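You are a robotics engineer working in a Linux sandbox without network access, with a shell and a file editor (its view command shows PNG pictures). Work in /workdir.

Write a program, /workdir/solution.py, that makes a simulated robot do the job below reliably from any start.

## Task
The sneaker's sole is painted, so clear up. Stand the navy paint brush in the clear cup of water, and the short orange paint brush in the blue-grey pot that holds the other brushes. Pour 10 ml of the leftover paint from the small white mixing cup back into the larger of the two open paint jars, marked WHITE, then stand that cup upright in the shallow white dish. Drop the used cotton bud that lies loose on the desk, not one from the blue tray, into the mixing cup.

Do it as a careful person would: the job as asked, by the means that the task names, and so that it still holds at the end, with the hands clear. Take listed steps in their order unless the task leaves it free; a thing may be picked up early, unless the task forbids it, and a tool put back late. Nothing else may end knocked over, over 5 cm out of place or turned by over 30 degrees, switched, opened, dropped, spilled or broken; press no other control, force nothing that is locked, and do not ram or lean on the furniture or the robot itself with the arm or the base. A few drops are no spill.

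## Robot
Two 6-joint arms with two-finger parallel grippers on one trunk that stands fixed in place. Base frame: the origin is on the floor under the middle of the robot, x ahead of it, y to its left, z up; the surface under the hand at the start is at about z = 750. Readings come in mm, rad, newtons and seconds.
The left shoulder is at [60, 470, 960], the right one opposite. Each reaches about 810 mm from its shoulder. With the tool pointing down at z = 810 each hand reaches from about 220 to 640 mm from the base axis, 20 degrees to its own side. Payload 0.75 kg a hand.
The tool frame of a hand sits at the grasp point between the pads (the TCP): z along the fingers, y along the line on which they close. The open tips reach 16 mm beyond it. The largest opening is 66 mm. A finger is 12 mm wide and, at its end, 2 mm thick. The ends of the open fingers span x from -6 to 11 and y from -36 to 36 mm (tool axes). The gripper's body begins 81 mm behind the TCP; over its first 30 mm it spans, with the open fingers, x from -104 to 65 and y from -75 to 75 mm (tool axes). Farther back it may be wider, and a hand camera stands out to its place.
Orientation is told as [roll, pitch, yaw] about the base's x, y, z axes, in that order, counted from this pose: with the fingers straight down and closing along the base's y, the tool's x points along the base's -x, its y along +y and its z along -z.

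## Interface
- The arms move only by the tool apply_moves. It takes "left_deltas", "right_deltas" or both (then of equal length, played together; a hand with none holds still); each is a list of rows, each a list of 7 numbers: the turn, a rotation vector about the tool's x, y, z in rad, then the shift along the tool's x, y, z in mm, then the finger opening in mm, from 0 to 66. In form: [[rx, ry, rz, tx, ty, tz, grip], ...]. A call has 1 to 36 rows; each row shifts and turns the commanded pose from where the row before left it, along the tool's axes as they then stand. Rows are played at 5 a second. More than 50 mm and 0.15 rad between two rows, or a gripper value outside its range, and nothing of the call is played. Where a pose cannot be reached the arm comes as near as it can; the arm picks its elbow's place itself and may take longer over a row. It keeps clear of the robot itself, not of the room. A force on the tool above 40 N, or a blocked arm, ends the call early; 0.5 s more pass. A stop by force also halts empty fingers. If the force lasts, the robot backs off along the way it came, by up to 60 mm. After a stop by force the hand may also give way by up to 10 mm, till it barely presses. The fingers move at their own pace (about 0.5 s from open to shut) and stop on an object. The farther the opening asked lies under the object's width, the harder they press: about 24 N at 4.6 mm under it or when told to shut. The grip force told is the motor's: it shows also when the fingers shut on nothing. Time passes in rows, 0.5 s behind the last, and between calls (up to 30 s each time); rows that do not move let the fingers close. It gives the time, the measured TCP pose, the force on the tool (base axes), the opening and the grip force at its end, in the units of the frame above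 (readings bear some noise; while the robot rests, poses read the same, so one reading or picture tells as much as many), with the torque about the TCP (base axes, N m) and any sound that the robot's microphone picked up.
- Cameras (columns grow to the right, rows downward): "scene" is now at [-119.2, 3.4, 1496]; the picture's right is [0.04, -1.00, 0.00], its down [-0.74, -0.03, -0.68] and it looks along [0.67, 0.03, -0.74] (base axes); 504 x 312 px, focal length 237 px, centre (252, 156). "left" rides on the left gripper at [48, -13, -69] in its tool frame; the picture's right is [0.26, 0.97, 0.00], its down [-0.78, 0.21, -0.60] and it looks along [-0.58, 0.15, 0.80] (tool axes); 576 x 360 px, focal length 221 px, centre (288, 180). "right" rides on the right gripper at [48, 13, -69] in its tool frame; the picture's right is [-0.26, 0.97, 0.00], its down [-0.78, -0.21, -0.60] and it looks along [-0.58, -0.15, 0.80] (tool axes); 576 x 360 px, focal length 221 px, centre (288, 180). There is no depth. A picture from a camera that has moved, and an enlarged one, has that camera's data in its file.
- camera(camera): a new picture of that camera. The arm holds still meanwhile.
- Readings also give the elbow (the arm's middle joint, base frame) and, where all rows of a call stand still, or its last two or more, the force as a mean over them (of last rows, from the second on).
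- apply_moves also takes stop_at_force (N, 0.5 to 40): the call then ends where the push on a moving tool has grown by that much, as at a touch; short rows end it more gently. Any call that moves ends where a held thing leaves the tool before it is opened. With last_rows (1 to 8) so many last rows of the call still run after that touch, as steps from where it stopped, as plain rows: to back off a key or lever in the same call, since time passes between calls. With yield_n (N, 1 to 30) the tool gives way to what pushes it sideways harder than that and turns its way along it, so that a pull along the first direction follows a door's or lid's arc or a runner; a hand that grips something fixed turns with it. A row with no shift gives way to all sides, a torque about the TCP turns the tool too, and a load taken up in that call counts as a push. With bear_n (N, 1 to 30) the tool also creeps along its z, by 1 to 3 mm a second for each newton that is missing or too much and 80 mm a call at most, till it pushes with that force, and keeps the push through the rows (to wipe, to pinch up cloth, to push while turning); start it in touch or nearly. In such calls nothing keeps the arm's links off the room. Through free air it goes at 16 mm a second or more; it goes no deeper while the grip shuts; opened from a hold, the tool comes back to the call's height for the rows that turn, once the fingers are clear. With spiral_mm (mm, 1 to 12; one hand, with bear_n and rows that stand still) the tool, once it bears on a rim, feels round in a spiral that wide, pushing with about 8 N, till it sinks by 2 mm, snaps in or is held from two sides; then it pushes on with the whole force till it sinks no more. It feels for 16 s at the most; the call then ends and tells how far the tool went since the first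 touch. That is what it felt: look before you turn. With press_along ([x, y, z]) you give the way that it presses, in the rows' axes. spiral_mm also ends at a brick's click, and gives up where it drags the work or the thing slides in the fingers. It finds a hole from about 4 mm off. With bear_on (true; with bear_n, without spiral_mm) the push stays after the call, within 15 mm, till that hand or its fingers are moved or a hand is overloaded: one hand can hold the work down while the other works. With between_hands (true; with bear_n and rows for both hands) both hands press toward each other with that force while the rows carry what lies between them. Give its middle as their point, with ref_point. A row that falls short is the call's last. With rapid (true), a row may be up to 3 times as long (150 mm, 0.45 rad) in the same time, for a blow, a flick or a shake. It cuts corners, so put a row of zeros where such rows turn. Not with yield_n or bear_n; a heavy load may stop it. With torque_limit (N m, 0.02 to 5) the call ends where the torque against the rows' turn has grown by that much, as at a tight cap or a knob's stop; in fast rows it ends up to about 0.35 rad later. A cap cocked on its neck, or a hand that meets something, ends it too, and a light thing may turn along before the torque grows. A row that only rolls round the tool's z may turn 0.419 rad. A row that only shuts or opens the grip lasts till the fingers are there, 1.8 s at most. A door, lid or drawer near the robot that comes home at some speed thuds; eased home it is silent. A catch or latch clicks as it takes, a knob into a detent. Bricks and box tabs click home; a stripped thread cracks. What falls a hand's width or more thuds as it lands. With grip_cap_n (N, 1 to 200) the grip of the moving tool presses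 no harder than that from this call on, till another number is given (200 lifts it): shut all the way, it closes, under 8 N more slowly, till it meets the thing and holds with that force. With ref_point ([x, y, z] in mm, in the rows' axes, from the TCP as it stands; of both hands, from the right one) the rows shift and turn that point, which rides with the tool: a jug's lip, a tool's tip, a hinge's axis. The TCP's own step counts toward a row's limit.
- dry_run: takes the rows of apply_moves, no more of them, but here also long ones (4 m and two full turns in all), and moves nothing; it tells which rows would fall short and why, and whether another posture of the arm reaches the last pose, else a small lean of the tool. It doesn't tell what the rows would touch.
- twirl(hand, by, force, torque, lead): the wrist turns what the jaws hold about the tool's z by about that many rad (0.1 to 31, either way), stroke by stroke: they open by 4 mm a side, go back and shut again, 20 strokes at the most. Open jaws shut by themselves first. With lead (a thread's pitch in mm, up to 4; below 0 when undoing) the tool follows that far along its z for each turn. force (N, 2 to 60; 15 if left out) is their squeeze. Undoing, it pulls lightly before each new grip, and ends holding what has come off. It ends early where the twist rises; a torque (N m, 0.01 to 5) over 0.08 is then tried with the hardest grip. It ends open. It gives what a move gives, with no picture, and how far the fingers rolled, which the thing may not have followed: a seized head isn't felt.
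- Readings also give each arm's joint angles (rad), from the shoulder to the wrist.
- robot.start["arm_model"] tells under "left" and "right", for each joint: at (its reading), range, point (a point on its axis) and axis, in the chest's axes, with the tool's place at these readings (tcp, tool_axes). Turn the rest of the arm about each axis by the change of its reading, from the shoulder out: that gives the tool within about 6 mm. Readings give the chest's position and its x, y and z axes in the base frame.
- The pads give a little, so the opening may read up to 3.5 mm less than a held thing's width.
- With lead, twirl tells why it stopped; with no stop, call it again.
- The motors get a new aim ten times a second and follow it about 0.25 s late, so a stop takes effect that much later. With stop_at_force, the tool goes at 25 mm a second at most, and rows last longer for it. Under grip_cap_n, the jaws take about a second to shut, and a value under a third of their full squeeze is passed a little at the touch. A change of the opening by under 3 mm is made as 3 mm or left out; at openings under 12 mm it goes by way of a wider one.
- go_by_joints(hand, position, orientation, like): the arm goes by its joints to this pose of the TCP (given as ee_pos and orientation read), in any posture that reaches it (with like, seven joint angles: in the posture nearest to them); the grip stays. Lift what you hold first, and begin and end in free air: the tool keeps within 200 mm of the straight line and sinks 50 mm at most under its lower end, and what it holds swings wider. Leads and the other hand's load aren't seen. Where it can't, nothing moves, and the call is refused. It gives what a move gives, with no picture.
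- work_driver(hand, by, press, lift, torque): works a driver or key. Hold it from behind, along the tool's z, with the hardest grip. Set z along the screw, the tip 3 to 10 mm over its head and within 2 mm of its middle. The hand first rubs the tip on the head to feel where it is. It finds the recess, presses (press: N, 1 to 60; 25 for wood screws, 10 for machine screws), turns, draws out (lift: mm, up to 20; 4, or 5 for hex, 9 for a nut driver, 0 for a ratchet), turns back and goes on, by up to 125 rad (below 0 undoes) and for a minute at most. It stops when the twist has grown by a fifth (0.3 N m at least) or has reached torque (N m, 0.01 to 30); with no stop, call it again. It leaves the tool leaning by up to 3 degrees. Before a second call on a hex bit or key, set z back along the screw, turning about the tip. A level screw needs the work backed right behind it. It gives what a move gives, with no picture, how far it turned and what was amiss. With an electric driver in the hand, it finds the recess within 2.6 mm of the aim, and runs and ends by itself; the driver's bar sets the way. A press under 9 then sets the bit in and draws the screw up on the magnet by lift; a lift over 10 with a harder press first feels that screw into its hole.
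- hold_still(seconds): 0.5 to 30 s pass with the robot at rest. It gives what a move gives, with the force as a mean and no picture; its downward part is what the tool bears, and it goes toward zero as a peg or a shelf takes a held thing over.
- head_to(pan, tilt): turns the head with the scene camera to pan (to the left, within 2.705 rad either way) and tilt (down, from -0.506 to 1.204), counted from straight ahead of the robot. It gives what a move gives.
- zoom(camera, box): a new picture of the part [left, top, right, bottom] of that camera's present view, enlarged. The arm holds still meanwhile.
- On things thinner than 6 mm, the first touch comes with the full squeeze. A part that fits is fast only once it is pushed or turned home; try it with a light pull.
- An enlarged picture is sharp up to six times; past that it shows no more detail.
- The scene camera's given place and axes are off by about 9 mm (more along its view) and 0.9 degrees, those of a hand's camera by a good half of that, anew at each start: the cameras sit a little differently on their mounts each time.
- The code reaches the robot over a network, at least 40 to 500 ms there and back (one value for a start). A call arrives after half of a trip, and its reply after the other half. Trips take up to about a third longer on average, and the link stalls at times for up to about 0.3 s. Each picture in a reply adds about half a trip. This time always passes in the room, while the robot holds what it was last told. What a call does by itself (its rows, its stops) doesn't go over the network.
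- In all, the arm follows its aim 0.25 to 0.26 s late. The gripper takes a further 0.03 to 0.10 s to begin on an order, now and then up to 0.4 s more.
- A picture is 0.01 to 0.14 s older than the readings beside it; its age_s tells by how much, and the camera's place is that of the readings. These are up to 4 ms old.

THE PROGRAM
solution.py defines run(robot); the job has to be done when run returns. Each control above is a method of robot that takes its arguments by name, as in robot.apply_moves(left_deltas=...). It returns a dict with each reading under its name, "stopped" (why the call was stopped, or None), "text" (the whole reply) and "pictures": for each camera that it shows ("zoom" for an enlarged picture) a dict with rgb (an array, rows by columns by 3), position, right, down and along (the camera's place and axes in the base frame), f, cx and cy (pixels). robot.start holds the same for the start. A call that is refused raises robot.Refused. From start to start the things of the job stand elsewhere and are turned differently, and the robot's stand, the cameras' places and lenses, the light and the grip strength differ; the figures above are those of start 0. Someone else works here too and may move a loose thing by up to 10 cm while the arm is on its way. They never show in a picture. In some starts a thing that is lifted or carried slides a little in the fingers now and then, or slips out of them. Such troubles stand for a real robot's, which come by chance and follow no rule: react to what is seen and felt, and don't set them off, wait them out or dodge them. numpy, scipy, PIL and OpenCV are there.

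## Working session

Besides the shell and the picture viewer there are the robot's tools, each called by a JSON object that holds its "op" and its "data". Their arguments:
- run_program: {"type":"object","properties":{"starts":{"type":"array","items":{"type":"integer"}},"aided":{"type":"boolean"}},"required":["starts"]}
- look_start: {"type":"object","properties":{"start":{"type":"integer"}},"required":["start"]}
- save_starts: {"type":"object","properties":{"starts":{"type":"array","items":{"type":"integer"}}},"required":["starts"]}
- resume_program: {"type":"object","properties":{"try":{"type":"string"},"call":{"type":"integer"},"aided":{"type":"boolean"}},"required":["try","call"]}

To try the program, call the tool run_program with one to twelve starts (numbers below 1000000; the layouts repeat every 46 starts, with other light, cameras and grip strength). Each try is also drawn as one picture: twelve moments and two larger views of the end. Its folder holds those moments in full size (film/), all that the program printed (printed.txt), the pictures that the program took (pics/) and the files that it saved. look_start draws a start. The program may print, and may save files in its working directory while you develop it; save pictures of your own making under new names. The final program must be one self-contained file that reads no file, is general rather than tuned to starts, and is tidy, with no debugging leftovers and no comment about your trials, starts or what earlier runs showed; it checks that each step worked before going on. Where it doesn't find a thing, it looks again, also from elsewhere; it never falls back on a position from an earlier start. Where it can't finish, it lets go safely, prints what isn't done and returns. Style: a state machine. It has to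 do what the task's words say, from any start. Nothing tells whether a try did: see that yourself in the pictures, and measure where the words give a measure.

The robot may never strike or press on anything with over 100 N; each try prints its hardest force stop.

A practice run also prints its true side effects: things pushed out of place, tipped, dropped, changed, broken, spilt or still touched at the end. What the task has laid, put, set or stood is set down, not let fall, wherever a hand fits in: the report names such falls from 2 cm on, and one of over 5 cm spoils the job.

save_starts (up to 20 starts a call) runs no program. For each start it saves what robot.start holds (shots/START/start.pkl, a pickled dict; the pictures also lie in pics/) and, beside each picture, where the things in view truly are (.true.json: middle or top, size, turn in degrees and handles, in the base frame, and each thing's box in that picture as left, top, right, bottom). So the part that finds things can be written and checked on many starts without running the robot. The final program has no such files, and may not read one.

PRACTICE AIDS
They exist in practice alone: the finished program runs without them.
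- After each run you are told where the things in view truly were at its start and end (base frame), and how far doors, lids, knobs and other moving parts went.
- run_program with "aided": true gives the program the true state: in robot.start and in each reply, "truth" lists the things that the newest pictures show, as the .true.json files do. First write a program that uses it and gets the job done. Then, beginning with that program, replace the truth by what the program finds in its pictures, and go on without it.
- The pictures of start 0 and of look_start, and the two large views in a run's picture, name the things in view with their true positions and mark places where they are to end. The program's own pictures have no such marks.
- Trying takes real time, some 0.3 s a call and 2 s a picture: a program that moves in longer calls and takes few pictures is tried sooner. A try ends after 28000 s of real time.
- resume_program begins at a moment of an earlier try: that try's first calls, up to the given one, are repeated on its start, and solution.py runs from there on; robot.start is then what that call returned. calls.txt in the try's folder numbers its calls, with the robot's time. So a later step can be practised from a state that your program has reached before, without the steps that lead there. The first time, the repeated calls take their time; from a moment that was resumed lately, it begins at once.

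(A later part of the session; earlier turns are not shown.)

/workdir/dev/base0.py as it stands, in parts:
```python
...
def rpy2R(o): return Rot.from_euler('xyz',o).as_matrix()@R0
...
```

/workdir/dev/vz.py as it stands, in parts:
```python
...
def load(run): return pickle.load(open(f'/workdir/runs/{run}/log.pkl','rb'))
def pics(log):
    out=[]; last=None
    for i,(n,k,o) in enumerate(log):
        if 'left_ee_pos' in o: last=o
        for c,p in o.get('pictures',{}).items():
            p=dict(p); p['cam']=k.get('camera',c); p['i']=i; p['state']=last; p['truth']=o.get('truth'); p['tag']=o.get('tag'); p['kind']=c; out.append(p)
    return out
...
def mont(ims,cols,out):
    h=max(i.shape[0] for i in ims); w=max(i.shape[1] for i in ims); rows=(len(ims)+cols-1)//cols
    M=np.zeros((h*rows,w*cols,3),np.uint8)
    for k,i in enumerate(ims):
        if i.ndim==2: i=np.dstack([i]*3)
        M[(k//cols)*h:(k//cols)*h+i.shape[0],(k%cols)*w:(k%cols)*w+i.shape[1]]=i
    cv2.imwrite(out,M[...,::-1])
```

View /workdir/tmp/a.png

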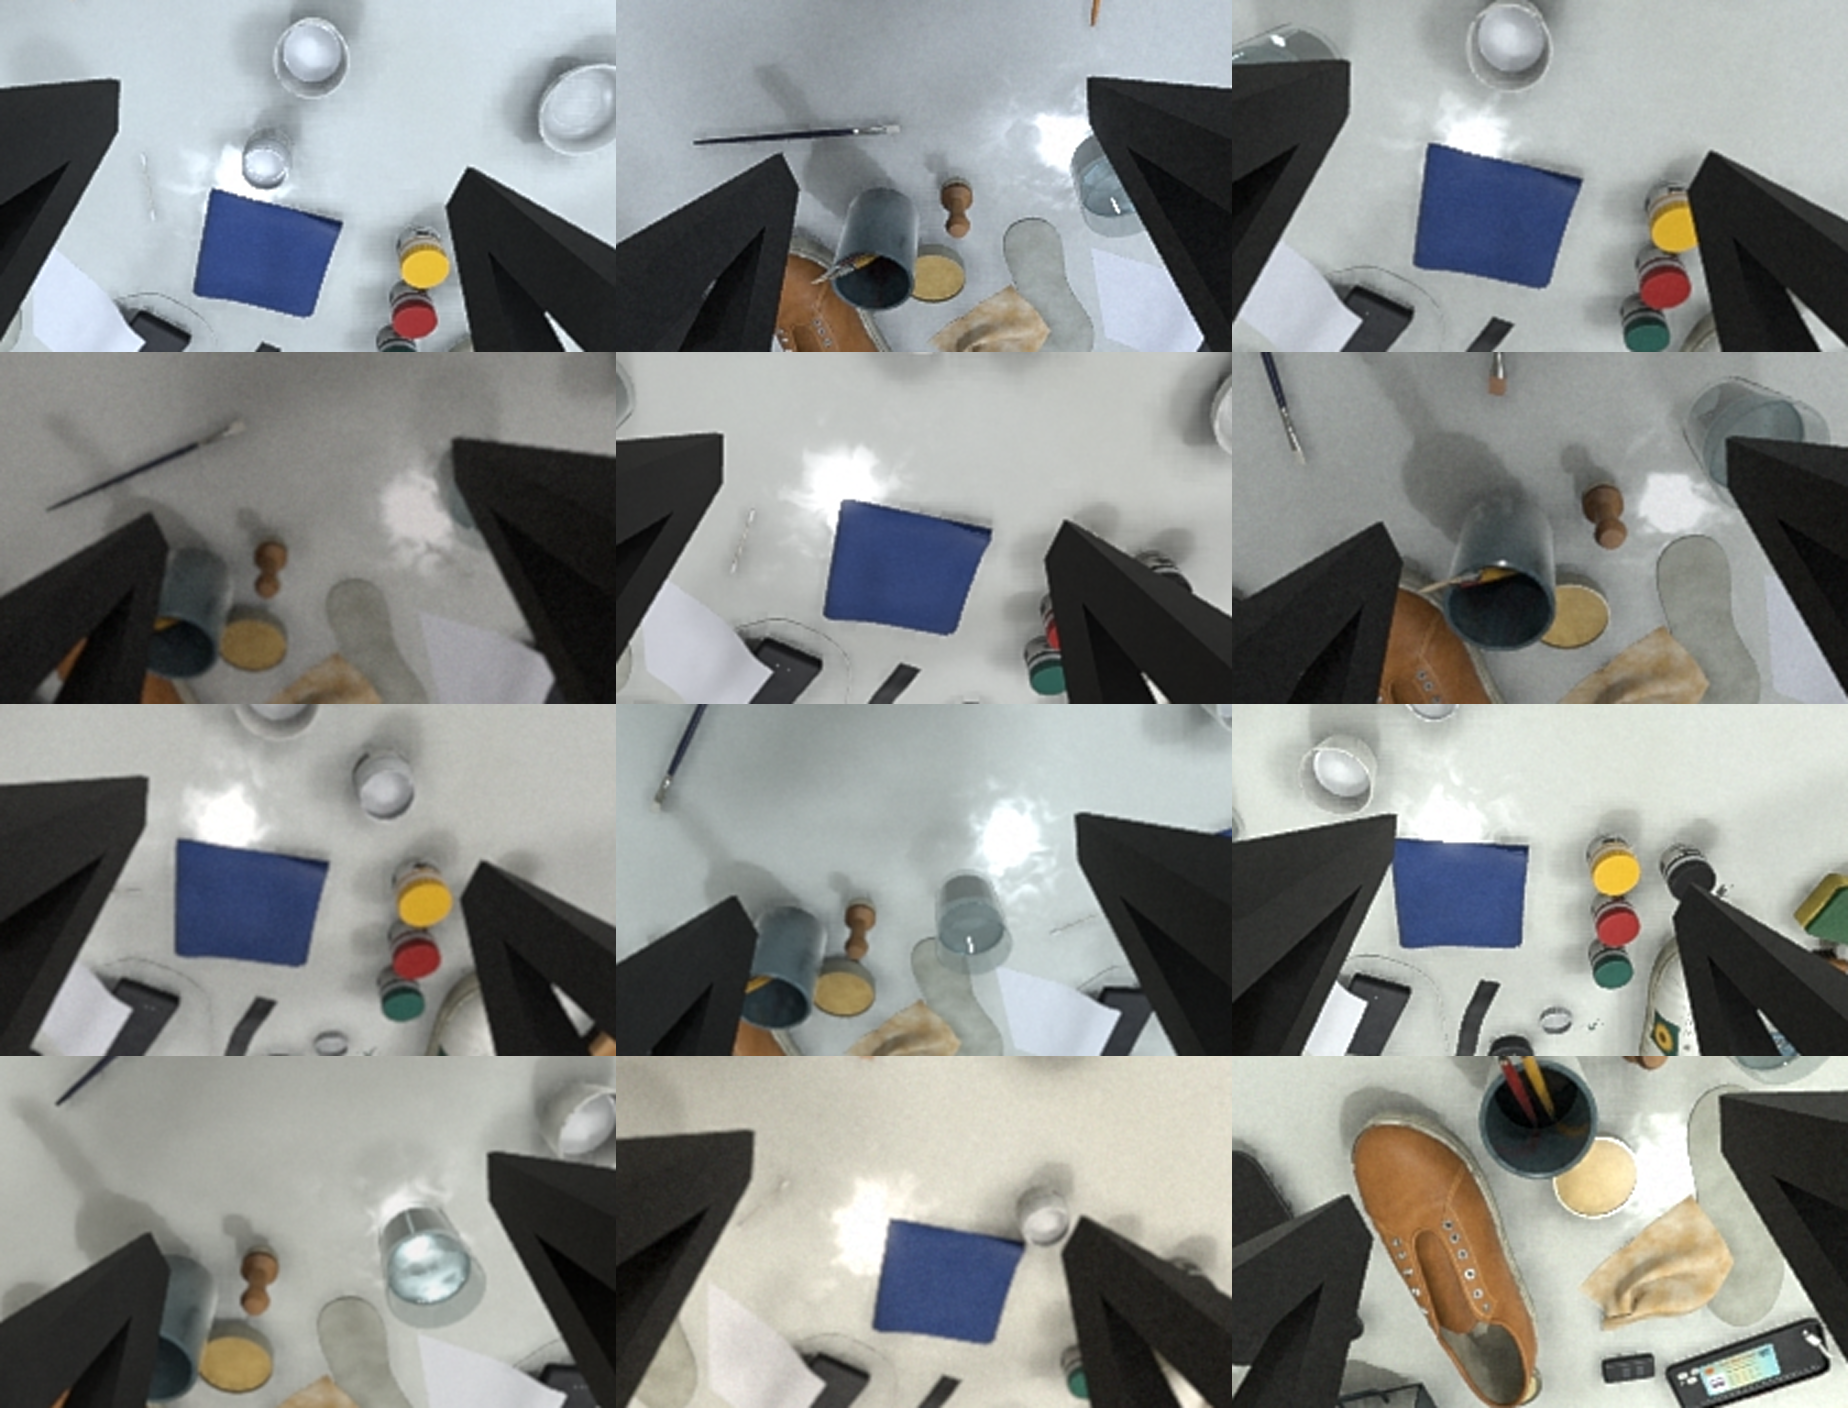

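```bash
cd /workdir; ls; ls dev tmp runs; cat dev/base0.py dev/kin0.py
```

```text
dev
pics
runs
shots
solution.py
start0
tmp
dev:
base0.py
e1.py
e2.py
e3.py
gt.py
kin0.py
vz.py

runs:
003_start0
004_start0
004_start17
005_start0

tmp:
004_start0.res
004_start0_left.png
004_start0_right.png
004_start17.res
004_start17_left.png
004_start17_right.png
a.png
b.png
c.png
dq_004_start0_left.png
dq_004_start0_right.png
dq_004_start17_left.png
dq_004_start17_right.png
lay.py
mont.py
o.txt
o17.txt
t.py
t2.py
t3.py
t4.py
t5.py
t6.py
import pickle, time
import numpy as np
from scipy.spatial.transform import Rotation as Rot
R0=np.diag([-1.,1,-1])
def rpy2R(o): return Rot.from_euler('xyz',o).as_matrix()@R0
def R2rpy(R): return Rot.from_matrix(R@R0.T).as_euler('xyz')
def Rz(a): return Rot.from_euler('z',np.radians(a)).as_matrix()
def Ry(a): return Rot.from_euler('y',np.radians(a)).as_matrix()
def Rx(a): return Rot.from_euler('x',np.radians(a)).as_matrix()
class Bot:
    def __init__(s,robot):
        s.r=robot; s.last=robot.start; s.log=[('start',{},robot.start)]
        s.cmd={h:(np.array(robot.start[h+'_ee_pos']),rpy2R(robot.start[h+'_orientation'])) for h in('left','right')}
        s.grip={'left':66,'right':66}
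    def call(s,name,tag='',**k):
        t=time.time()
        o=getattr(s.r,name)(**k)
        o['tag']=tag; o['cmd']=dict(s.cmd)
        s.log.append((name,k,o))
        if 'left_ee_pos' in o: s.last=o
        return o
    def pose(s,h): return np.array(s.last[h+'_ee_pos']),rpy2R(s.last[h+'_orientation'])
    def rows(s,h,p,R,grip=None,step=40,astep=0.14):
        p0,Rc=s.cmd[h]; p=np.array(p,float)
        rv=Rot.from_matrix(Rc.T@R).as_rotvec()
        n=int(max(1,np.ceil(np.linalg.norm(p-p0)/step),np.ceil(np.linalg.norm(rv)/astep)))
        g=s.grip[h] if grip is None else grip
        out=[]
        for i in range(n):
            out.append([*(rv/n),*(Rc.T@(p-p0)/n),g]); Rc=Rc@Rot.from_rotvec(rv/n).as_matrix()
        return [[float(x) for x in r] for r in out],g
    def move(s,h,p,R,grip=None,step=40,astep=0.14,tag='',**k):
        rows,g=s.rows(h,p,R,grip,step,astep)
        s.cmd[h]=(np.array(p,float),R); s.grip[h]=g
        for i in range(0,len(rows),36):
            o=s.call('apply_moves',tag,**{h+'_deltas':rows[i:i+36]},**k)
        pm,Rm=s.pose(h)
        print(len(s.log)-1,tag,h,'t',o['clock'],'err',np.round(pm-p,1),np.round(np.degrees(Rot.from_matrix(Rm@R.T).as_rotvec()),1),'F',o[h+'_contact_force'],'g',o[h+'_grip_width'],o[h+'_gripper_force'],o['stopped'],list(o.get('pictures',{})))
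        return o
    def zoomat(s,cam,pic,P,k=4,tag=''):
        d=np.array(P)-pic['position']; z=d@pic['along']
        u=pic['cx']+pic['f']*(d@pic['right'])/z; v=pic['cy']+pic['f']*(d@pic['down'])/z
        H,W=pic['rgb'].shape[:2]; w=W/k; h=H/k
        l=np.clip(u-w/2,0,W-w); t=np.clip(v-h/2,0,H-h)
        return s.call('zoom',tag,camera=cam,box=[int(l),int(t),int(l+w),int(t+h)])
    def save(s): pickle.dump(s.log,open('log.pkl','wb'))
SH={'left':np.array([60,470,960.]),'right':np.array([60,-470,960.])}
SG={'left':-1.,'right':1.}
L1=np.hypot(300,60); A1=np.arctan2(60,300); L2=300.; L3=199.8
def rz(a): c,s=np.cos(a),np.sin(a); return np.array([[c,-s,0],[s,c,0],[0,0,1.]])
def ry(a): c,s=np.cos(a),np.sin(a); return np.array([[c,0,s],[0,1.,0],[-s,0,c]])
def fk(h,q):
    q1,q2,_,q4,q5,q6,q7=q; s=SG[h]
    R=rz(s*q1)@ry(q2); p=SH[h]+R@[60,0,300]
    R=R@ry(q4); p=p+R@[0,0,L2]
    R=R@rz(s*q5)@ry(q6)@rz(s*q7)
    return p+R@[0,0,L3],R
def ik(h,p,R):
    s=SG[h]; w=np.array(p)-L3*R[:,2]-SH[h]; d=np.linalg.norm(w)
    if d>L1+L2-3 or d<120: return None
    az=np.arctan2(w[1],w[0]); r=np.hypot(w[0],w[1]); e=np.arctan2(r,w[2])
    a=np.arccos((L1**2+d*d-L2**2)/(2*L1*d)); b=np.arccos((L2**2+d*d-L1**2)/(2*L2*d))
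    q2=e-a-A1; q4=e+b-q2
    M=(rz(az)@ry(q2+q4)).T@R
    q6=np.arccos(np.clip(M[2,2],-1,1)); q5=np.arctan2(M[1,2],M[0,2]); q7=np.arctan2(M[2,1],-M[2,0])
    return np.array([s*az,q2,0,q4,s*q5,q6,s*q7])
```

```bash
cd /workdir; cat dev/vz.py dev/gt.py; cat tmp/t2.py | head -80
```

```text
import numpy as np, cv2, pickle
def load(run): return pickle.load(open(f'/workdir/runs/{run}/log.pkl','rb'))
def pics(log):
    out=[]; last=None
    for i,(n,k,o) in enumerate(log):
        if 'left_ee_pos' in o: last=o
        for c,p in o.get('pictures',{}).items():
            p=dict(p); p['cam']=k.get('camera',c); p['i']=i; p['state']=last; p['truth']=o.get('truth'); p['tag']=o.get('tag'); p['kind']=c; out.append(p)
    return out
def proj(p,P):
    d=np.asarray(P,float)-p['position']; z=d@p['along']
    return np.stack([p['cx']+p['f']*(d@p['right'])/z,p['cy']+p['f']*(d@p['down'])/z],-1),z
def circ(c,r,n=90):
    a=np.linspace(0,2*np.pi,n); return np.array(c,float)+r*np.stack([np.cos(a),np.sin(a),0*a],1)
def draw(img,uv,col,s=1,closed=False):
    cv2.polylines(img,[np.round(((uv)*s-0.5)*16).astype(np.int32)],closed,col,1,cv2.LINE_AA,4)
def overlay(p,truth,s=1.6):
    img=cv2.resize(p['rgb'],None,fx=s,fy=s,interpolation=cv2.INTER_CUBIC)
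    for t in truth:
        if 'size' not in t: continue
        c=np.array(t['centre'])
        if t['size'][0]<1.2*t['size'][1]:
            P=circ([c[0],c[1],t['foot_top_z'][1]],t['size'][0]/2)
        else:
            a=np.radians(t['yaw']); e=np.radians(t['tilt']); d=np.array([np.cos(a)*np.cos(e),np.sin(a)*np.cos(e),np.sin(e)])*t['size'][0]/2
            P=np.array([c-d,c+d])
        uv,z=proj(p,P)
        if z.min()>10: draw(img,uv,(255,0,0),s)
    return img
def mont(ims,cols,out):
    h=max(i.shape[0] for i in ims); w=max(i.shape[1] for i in ims); rows=(len(ims)+cols-1)//cols
    M=np.zeros((h*rows,w*cols,3),np.uint8)
    for k,i in enumerate(ims):
        if i.ndim==2: i=np.dstack([i]*3)
        M[(k//cols)*h:(k//cols)*h+i.shape[0],(k%cols)*w:(k%cols)*w+i.shape[1]]=i
    cv2.imwrite(out,M[...,::-1])
# offline: true camera pose from the true places of things
import sys; sys.path.insert(0,'/workdir/dev')
from vz import *
from scipy.optimize import minimize
from scipy.ndimage import map_coordinates
exec(open('/workdir/dev/base0.py').read()); exec(open('/workdir/dev/kin0.py').read())
np.set_printoptions(precision=2,suppress=True,linewidth=200)
def model(truth):
    T={t['name']:t for t in truth}
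    pot=np.array(T['brush pot']['centre']); o=pot-[505,-225,800]
    C=[]
    def ring(c,z,r,n=48):
        a=np.arange(n)*2*np.pi/n
        C.append((np.array([c[0],c[1],z])+r*np.stack([np.cos(a),np.sin(a),0*a],1),np.stack([-np.sin(a),np.cos(a),0*a],1)))
    def line(a,b,n=40):
        a=np.array(a,float);b=np.array(b,float); t=np.linspace(0,1,n)[:,None]
        C.append((a+(b-a)*t,np.tile((b-a)/np.linalg.norm(b-a),(n,1))))
    for n,z,r in(('mixing cup',795,26),('white paint jar',792,19),('white paint dish',779,35),('brush pot',850,36.5),('rinsing cup',835,33)):
        if n in T and T[n].get('tilt',0)==0: ring(T[n]['centre'],z,r)
    for c in([484,346],[486,422],[547,366]): ring(c+o[:2],795,21.7,32)
    for n in('navy paint brush','short orange paint brush','cotton bud'):
        if n in T:
            t=T[n]; a=np.radians(t['yaw']); d=np.array([np.cos(a),np.sin(a),0])*t['size'][0]/2; c=np.array(t['centre'])+[0,0,.4]
            line(c-d*.95,c+d*.95)
    return C
def tensor(rgb,s):
    I=rgb.astype(np.float32); g=cv2.GaussianBlur(I,(0,0),.7)
    gx=cv2.Sobel(g,cv2.CV_32F,1,0)/8; gy=cv2.Sobel(g,cv2.CV_32F,0,1)/8
    a=(gx*gx-gy*gy).mean(2); b=(2*gx*gy).mean(2); m=np.sqrt(np.hypot(a,b))+1e-6
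    w=np.log1p(m/2.5)/m**2
    dark=cv2.GaussianBlur(I,(0,0),1).max(2)<70
    n,lab,st,_=cv2.connectedComponentsWithStats(cv2.morphologyEx(dark.astype(np.uint8),cv2.MORPH_OPEN,np.ones((5,5))))
    big=np.isin(lab,[i for i in range(1,n) if st[i,4]>6000])
    w=w*(cv2.dilate(big.astype(np.uint8),np.ones((7,7)))==0)
    return [(cv2.GaussianBlur(a*w,(0,0),k),cv2.GaussianBlur(b*w,(0,0),k)) for k in s]
def moved(p,x,piv):
    R=Rot.from_rotvec(np.radians(x[:3])).as_matrix(); q=dict(p)
    q['position']=piv+R@(p['position']-piv)+x[3:6]
    for k in('right','down','along'): q[k]=R@p[k]
    return q
def score(p,P,T,J):
    uv,z=proj(p,P); u2,_=proj(p,P+T*.5); t=u2-uv; n2=(t**2).sum(1)+1e-12
    c=(t[:,1]**2-t[:,0]**2)/n2; s=-2*t[:,0]*t[:,1]/n2
    co=[uv[:,1]-.5,uv[:,0]-.5]
    return ((map_coordinates(J[0],co,order=1)*c+map_coordinates(J[1],co,order=1)*s)*(z>20)).sum()
def show(p,C,s=1):
    img=cv2.resize(p['rgb'],None,fx=s,fy=s,interpolation=cv2.INTER_CUBIC)
    for P,T in C:
        uv,z=proj(p,P)
        if z.min()>10:
            for u in uv[::2]:
                if abs(u).max()<5000: cv2.circle(img,tuple(np.round((u*s-.5)*16).astype(int)),12,(255,0,0),-1,cv2.LINE_AA,4)
    return img
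import sys; sys.path.insert(0,'dev')
from gt import *
from scipy.optimize import least_squares
import PIL.Image
def RV(v): return Rot.from_rotvec(v).as_matrix()
def chain(h,q):
    q1,q2,_,q4,q5,q6,q7=q; s=SG[h]
    R=rz(s*q1); A=[s*R[:,2],R[:,1]]; Pn=[SH[h],SH[h]]
    R=R@ry(q2); p=SH[h]+R@[60,0,300]; A.append(R[:,1]); Pn.append(p)
    R=R@ry(q4); w=p+R@[0,0,L2]; A.append(s*R[:,2]); Pn.append(w)
    R=R@rz(s*q5); A.append(R[:,1]); Pn.append(w)
    R=R@ry(q6); A.append(s*R[:,2]); Pn.append(w); R=R@rz(s*q7)
    t=w+R@[0,0,L3]
    coms=[(1,.8,(SH[h]+p)/2),(2,.75,(p+w)/2),(4,.7,w+R@[0,0,90]),(5,.15,w+R@[-30,0,100])]
    tau=np.array([sum(m*9.81e-3*A[j]@np.cross(c-Pn[j],[0,0,-1]) for k,m,c in coms if k>=j) for j in range(6)])
    J=np.array([np.r_[A[j],np.cross(A[j],t-Pn[j])*np.pi/180] for j in range(6)]).T
    return J,tau,R
if __name__=='__main__':
  for run in('004_start0','004_start17'):
    res=pickle.load(open(f'tmp/{run}.res','rb'))
    for h in('left','right'):
        D=[r for r in res if r[0]==h and r[2]>(200 if h=='left' else 140)]
        print(run,h)
        rows=[]
        for _,i,s,e,st in D:
            q=np.array(st[h+'_joint angles']); p0,Rm=fk(h,q)
            qt=ik(h,p0+e[3:],RV(np.radians(e[:3]))@Rm)
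            if qt is None: continue
            dq=np.degrees(qt-q)[[0,1,3,4,5,6]]
            J,tau,R=chain(h,q)
            lag=np.degrees(q-ik(h,*st['cmd'][h]))[[0,1,3,4,5,6]] if 'cmd' in st else np.zeros(6)
            rows.append((dq,tau,lag,q[[0,1,3,4,5,6]]))
        img=np.full((6*250,3*400,3),255,np.uint8)
        for j in range(6):
            y=np.array([r[0][j] for r in rows])
            for k in range(3):
                x=np.array([r[k+1][j] for r in rows]); m=np.median(y)
                cv2.rectangle(img,(k*400,j*250),(k*400+399,j*250+249),(0,0,0))
                cv2.putText(img,f'J{j+1} {["tau","lag","q"][k]} {x.min():.2f}..{x.max():.2f} med {m:.2f}',(k*400+5,j*250+15),0,.5,(0,0,0))
                for d in(-1,0,1): cv2.line(img,(k*400,j*250+125-d*50),(k*400+399,j*250+125-d*50),(200,200,200))
                for a,b in zip(x,y): cv2.circle(img,(int(k*400+20+360*(a-x.min())/(np.ptp(x)+1e-9)),int(j*250+125-np.clip(b-m,-2.4,2.4)*50)),3,(0,0,255),-1)
        cv2.imwrite(f'tmp/dq_{run}_{h}.png',img)
```

View /workdir/start0/pics/000_scene.png

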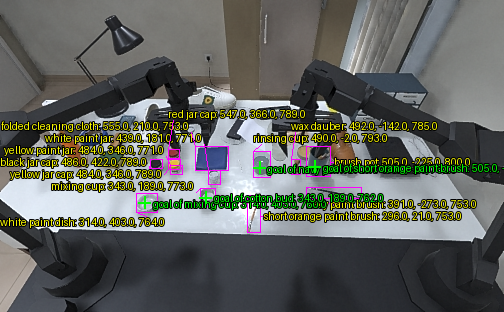

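```bash
cd /workdir; cat dev/e2.py; cat > tmp/v1.py <<'E'
import sys; sys.path.insert(0,'dev')
from vz import *
L=load('004_start17'); P=pics(L)
print([(p['i'],p['cam'],p['kind']) for p in P][:12])
Lp=[p for p in P if p['cam']=='left']; Rp=[p for p in P if p['cam']=='right']
mont([p['rgb'] for p in Lp[:3]+Rp[:3]],3,'tmp/a.png')
S=[p for p in P if p['cam']=='scene']
mont([p['rgb'] for p in S[-6:]],3,'tmp/b.png')
for t in L[0][2]['truth']: print(t)
E
python tmp/v1.py
```

```text
def run(robot):
    b=Bot(robot)
    rng=np.random.default_rng(1)
    try:
        T={t['name']:np.array(t['centre']) for t in robot.start['truth']}
        b.move('right',[300,-470,1050],R0)
        for h,n in(('left',36),('right',22)):
            c=(T['mixing cup']+T['white paint jar']+T['white paint dish'])/3 if h=='left' else (T['navy paint brush']+T['short orange paint brush']+T['brush pot'])/3
            k=0; prev=0
            while k<n:
                yaw=np.clip(prev+rng.uniform(-80,80),-150,150)
                R=Rz(yaw)@Ry(rng.uniform(-15,55))@Rx(rng.uniform(-15,15))@R0
                al=R@np.array([-0.35,0.15*(1 if h=='left' else -1),0.92])
                z=rng.uniform(880,1030) if h=='left' else rng.uniform(1000,1080)
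                p=c+np.r_[rng.uniform(-40,40,2),0]; p=p-al*(p[2]-z)/al[2]; p[2]=z
                q=ik(h,p,R)
                if q is None or q[1]>1.15 or q[3]<0.3 or q[3]>2.7 or abs(q[4])>1.4 or not .45<q[5]<2.1 or abs(q[6])>2.7 or p[0]<240: continue
                p0,Rc=b.cmd[h]; ok=True; rv=Rot.from_matrix(Rc.T@R).as_rotvec()
                for t in np.linspace(0,1,12):
                    qq=ik(h,p0+(p-p0)*t,Rc@Rot.from_rotvec(rv*t).as_matrix())
                    if qq is None or abs(qq[6])>2.9 or not .35<qq[5]<2.15: ok=False
                if not ok: continue
                prev=yaw; k+=1
                b.move(h,p,R,tag='cal'); b.call('hold_still',seconds=0.5); b.call('camera',camera=h)
                if k%6==0:
                    b.move(h,p+[0,0,30],R@Rot.from_rotvec([.1,.1,.1]).as_matrix(),tag='up'); b.move(h,p,R,tag='back'); b.call('hold_still',seconds=0.5); b.call('camera',camera=h)
            b.move(h,b.cmd[h][0]*[1,1,0]+[0,0,1060],b.cmd[h][1]); b.move(h,b.cmd[h][0],R0)
            b.move(h,[300,470*(1 if h=='left' else -1),1050],R0)
            if h=='left': b.move('right',[330,-250,1060],R0)
        pic=b.call('camera',camera='scene')['pictures']['scene']
        for P in([350,330,760],[500,330,760],[350,60,760],[500,60,760],[350,-220,760],[500,-220,760]): b.zoomat('scene',pic,P,4)
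    finally:
        b.save()
[(0, 'scene', 'scene'), (0, 'right', 'right'), (0, 'left', 'left'), (4, 'left', 'left'), (7, 'left', 'left'), (10, 'left', 'left'), (13, 'left', 'left'), (16, 'left', 'left'), (19, 'left', 'left'), (23, 'left', 'left'), (26, 'left', 'left'), (29, 'left', 'left')]
{'name': 'navy paint brush', 'centre': [258.0, -220.0, 753.0], 'size': [200.0, 8.0, 7.0], 'yaw': 93.0, 'tilt': 0, 'foot_top_z': [749.0, 758.0]}
{'name': 'rinsing cup', 'centre': [497.0, 6.0, 793.0], 'size': [68.0, 66.0, 85.0], 'yaw': -78.0, 'tilt': 0, 'foot_top_z': [750.0, 835.0]}
{'name': 'short orange paint brush', 'centre': [369.0, -42.0, 753.0], 'size': [150.0, 12.0, 7.0], 'yaw': -156.0, 'tilt': 1, 'foot_top_z': [749.0, 758.0]}
{'name': 'brush pot', 'centre': [505.0, -225.0, 800.0], 'size': [76.0, 76.0, 100.0], 'yaw': 180.0, 'tilt': 0, 'foot_top_z': [750.0, 850.0]}
{'name': 'mixing cup', 'centre': [371.0, 89.0, 773.0], 'size': [54.0, 53.0, 45.0], 'yaw': -83.0, 'tilt': 0, 'foot_top_z': [750.0, 795.0]}
{'name': 'white paint jar', 'centre': [445.0, 173.0, 771.0], 'size': [42.0, 42.0, 42.0], 'yaw': 53.0, 'tilt': 0, 'foot_top_z': [750.0, 792.0]}
{'name': 'white paint dish', 'centre': [373.0, 328.0, 764.0], 'size': [72.0, 70.0, 29.0], 'yaw': 97.0, 'tilt': 0, 'foot_top_z': [750.0, 779.0]}
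{'name': 'cotton bud', 'centre': [499.0, 78.0, 752.0], 'size': [72.0, 5.0, 5.0], 'yaw': 10.0, 'tilt': 0, 'foot_top_z': [750.0, 755.0]}
{'name': 'yellow paint brush', 'centre': [484.0, -219.0, 837.0], 'size': [190.0, 7.0, 7.0], 'yaw': -178.0, 'tilt': 58, 'foot_top_z': [755.0, 920.0]}
{'name': 'wax dauber', 'centre': [492.0, -142.0, 785.0], 'size': [32.0, 32.0, 70.0], 'yaw': -180.0, 'tilt': 0, 'foot_top_z': [750.0, 820.0]}
{'name': 'yellow jar cap', 'centre': [484.0, 346.0, 789.0], 'size': [44.0, 43.0, 12.0], 'yaw': -90.0, 'tilt': 0, 'foot_top_z': [783.0, 795.0]}
{'name': 'yellow paint jar', 'centre': [484.0, 346.0, 771.0], 'size': [42.0, 42.0, 42.0], 'yaw': -90.0, 'tilt': 0, 'foot_top_z': [750.0, 792.0]}
{'name': 'folded cleaning cloth', 'centre': [555.0, 210.0, 753.0], 'corners': [[494.0, 140.0, 752.0], [623.0, 149.0, 751.0], [617.0, 280.0, 751.0], [487.0, 269.0, 751.0]], 'top_z': 767.0, 'own_corners': [[617.0, 280.0, 751.0], [610.0, 281.0, 753.0], [611.0, 277.0, 754.0], [615.0, 273.0, 756.0]], 'lies_open': 0.27}
{'name': 'red jar cap', 'centre': [547.0, 366.0, 789.0], 'size': [44.0, 43.0, 12.0], 'yaw': -90.0, 'tilt': 0, 'foot_top_z': [783.0, 795.0]}
{'name': 'black jar cap', 'centre': [486.0, 422.0, 789.0], 'size': [44.0, 43.0, 12.0], 'yaw': -90.0, 'tilt': 0, 'foot_top_z': [783.0, 795.0]}
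{'name': 'red paint jar', 'centre': [547.0, 366.0, 771.0], 'size': [42.0, 42.0, 42.0], 'yaw': -90.0, 'tilt': 0, 'foot_top_z': [750.0, 792.0]}
```

View /workdir/tmp/a.png

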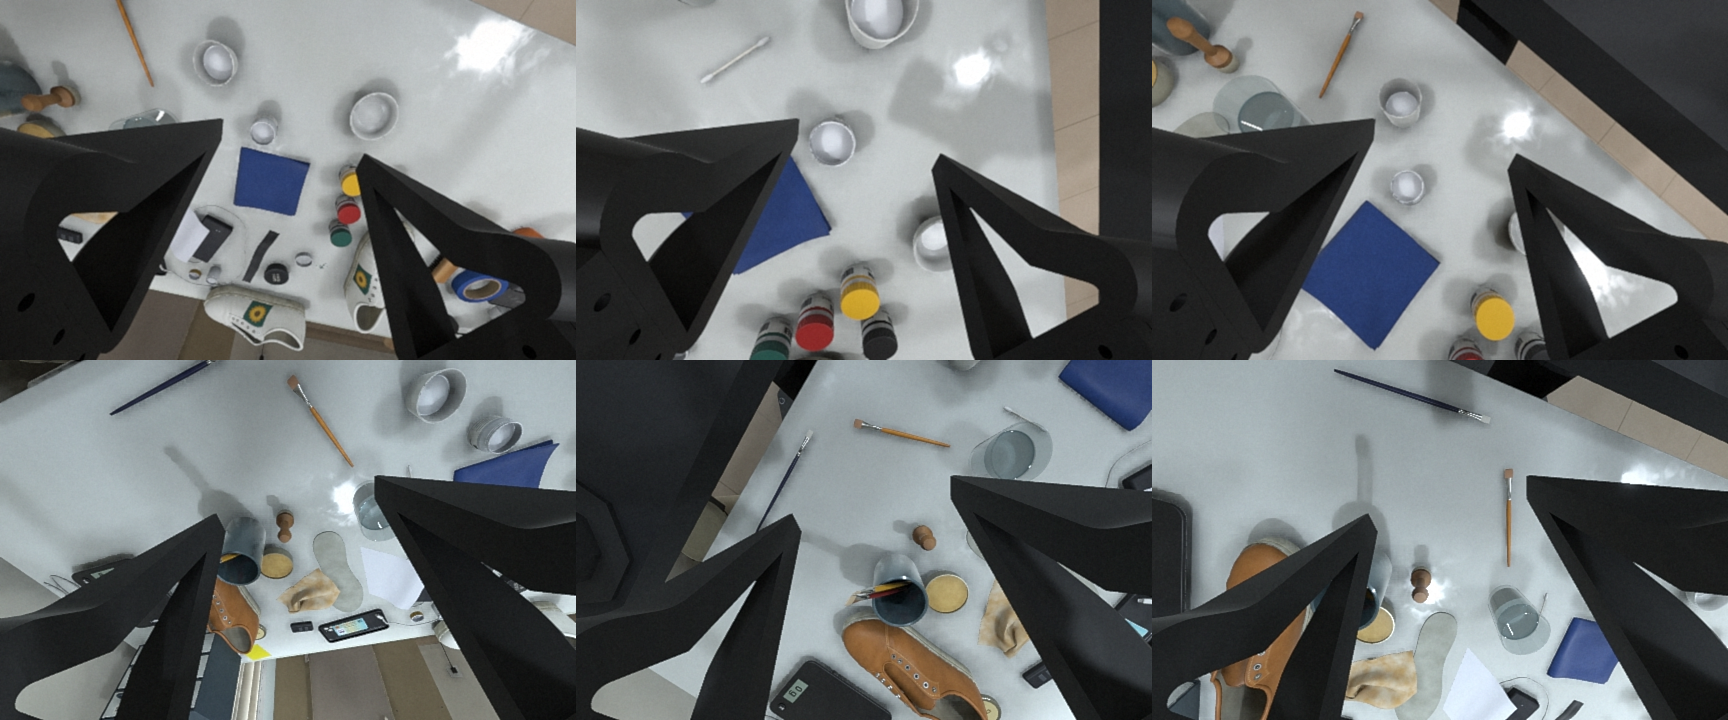

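View /workdir/tmp/b.png

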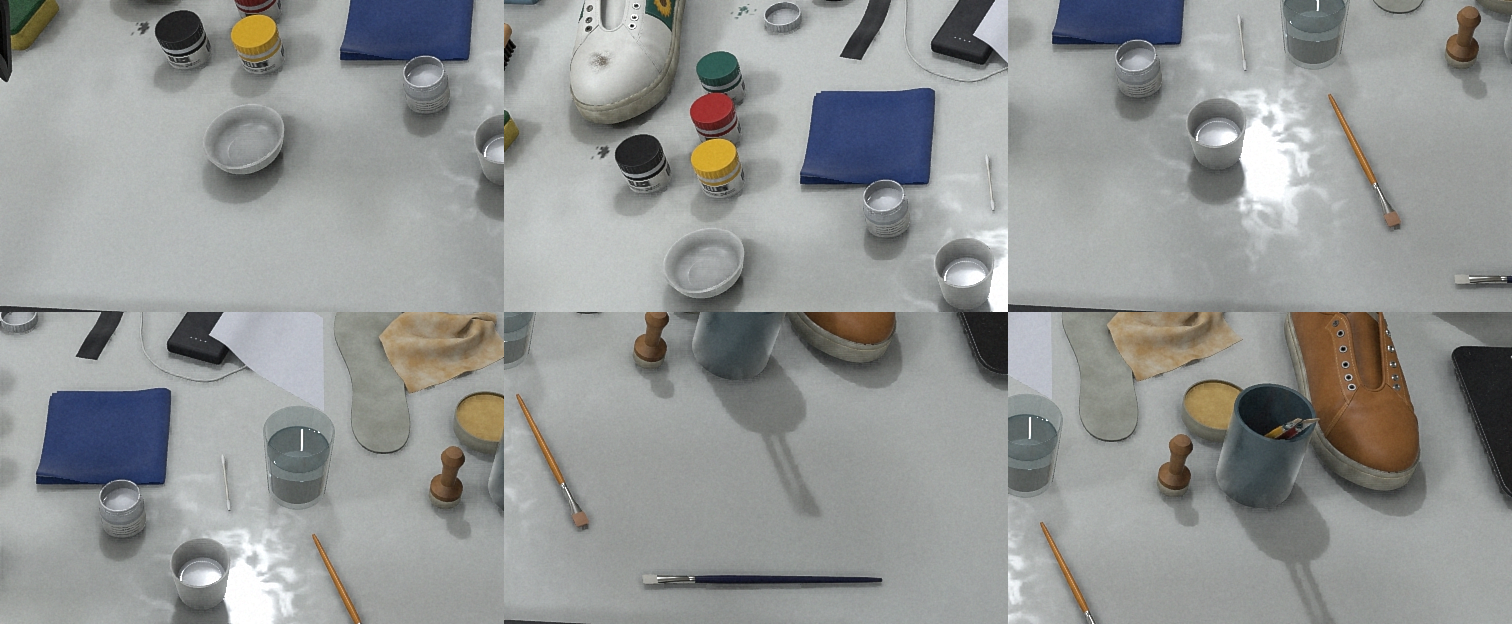

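```bash
cd /workdir; cat > tmp/v2.py <<'E'
import sys; sys.path.insert(0,'dev')
from gt import *
np.set_printoptions(precision=4,suppress=True,linewidth=200)
for h in('left','right'):
    A=[]
    for n in range(30):
        s=pickle.load(open(f'shots/{n}/start.pkl','rb')); p=s['pictures'][h]
        R=rpy2R(s[h+'_orientation']); t=np.array(s[h+'_ee_pos'])
        A.append(np.r_[R.T@(p['position']-t),R.T@p['right'],R.T@p['down'],R.T@p['along'],p['f'],p['cx'],p['cy']])
    A=np.array(A); print(h,A.mean(0),'\n',A.std(0))
print({k:v for k,v in p.items() if k!='rgb'})
L=load('004_start17')
for h in('left','right'):
    A=[]
    for p in pics(L):
        if p['cam']==h:
            s=p['state'];R=rpy2R(s[h+'_orientation']); t=np.array(s[h+'_ee_pos'])
            A.append(np.r_[R.T@(p['position']-t),R.T@p['right'],R.T@p['down'],R.T@p['along']])
    A=np.array(A); print(h,np.median(A,0),'\n',A.std(0))
ims=[]
for r in('004_start0','004_start17'):
  for h in('left','right'):
    M=np.max([p['rgb'] for p in pics(load(r)) if p['cam']==h][1:7],0)
    ims.append(cv2.resize(M[90:230,170:410],None,fx=3.5,fy=3.5,interpolation=cv2.INTER_CUBIC))
mont([(255*(i/255.)**.6).astype(np.uint8) for i in ims],2,'tmp/a.png')
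E
python tmp/v2.py
```

```text
left [ 47.6953 -12.6302 -70.3662   0.2561   0.9666   0.      -0.7756   0.2056  -0.5968  -0.5769   0.1528   0.8024 220.8    288.     180.    ] 
 [0.6354 0.3685 0.7223 0.0009 0.0002 0.0008 0.0007 0.0009 0.0009 0.0009 0.0009 0.0007 0.     0.     0.    ]
right [ 47.8217  12.616  -69.0627  -0.2564   0.9666  -0.0002  -0.7755  -0.2058  -0.5968  -0.5769  -0.1529   0.8024 220.8    288.     180.    ] 
 [0.6341 0.6671 0.2582 0.001  0.0003 0.0009 0.0005 0.001  0.0007 0.0007 0.0009 0.0005 0.     0.     0.    ]
{'position': array([ 262.6, -156.2, 1154.8]), 'right': array([ 0.2524,  0.9676, -0.0075]), 'down': array([ 0.7795, -0.1987,  0.5941]), 'along': array([ 0.5733, -0.1559, -0.8044]), 'f': 220.8, 'cx': 288.0, 'cy': 180.0, 'age_s': 0.116}
left [ 47.8858 -12.9128 -70.3705   0.2569   0.9664  -0.0007  -0.7759   0.2057  -0.5963  -0.5762   0.1538   0.8028] 
 [0.543  0.3382 0.2903 0.0008 0.0002 0.0015 0.0009 0.0009 0.0012 0.0013 0.0014 0.0009]
right [ 48.2366  12.2906 -69.0584  -0.2565   0.9665   0.0015  -0.7762  -0.205   -0.5961  -0.576   -0.1542   0.803 ] 
 [0.3253 0.5075 0.2312 0.0009 0.0002 0.0013 0.0008 0.0009 0.0009 0.0008 0.0013 0.0007]
```

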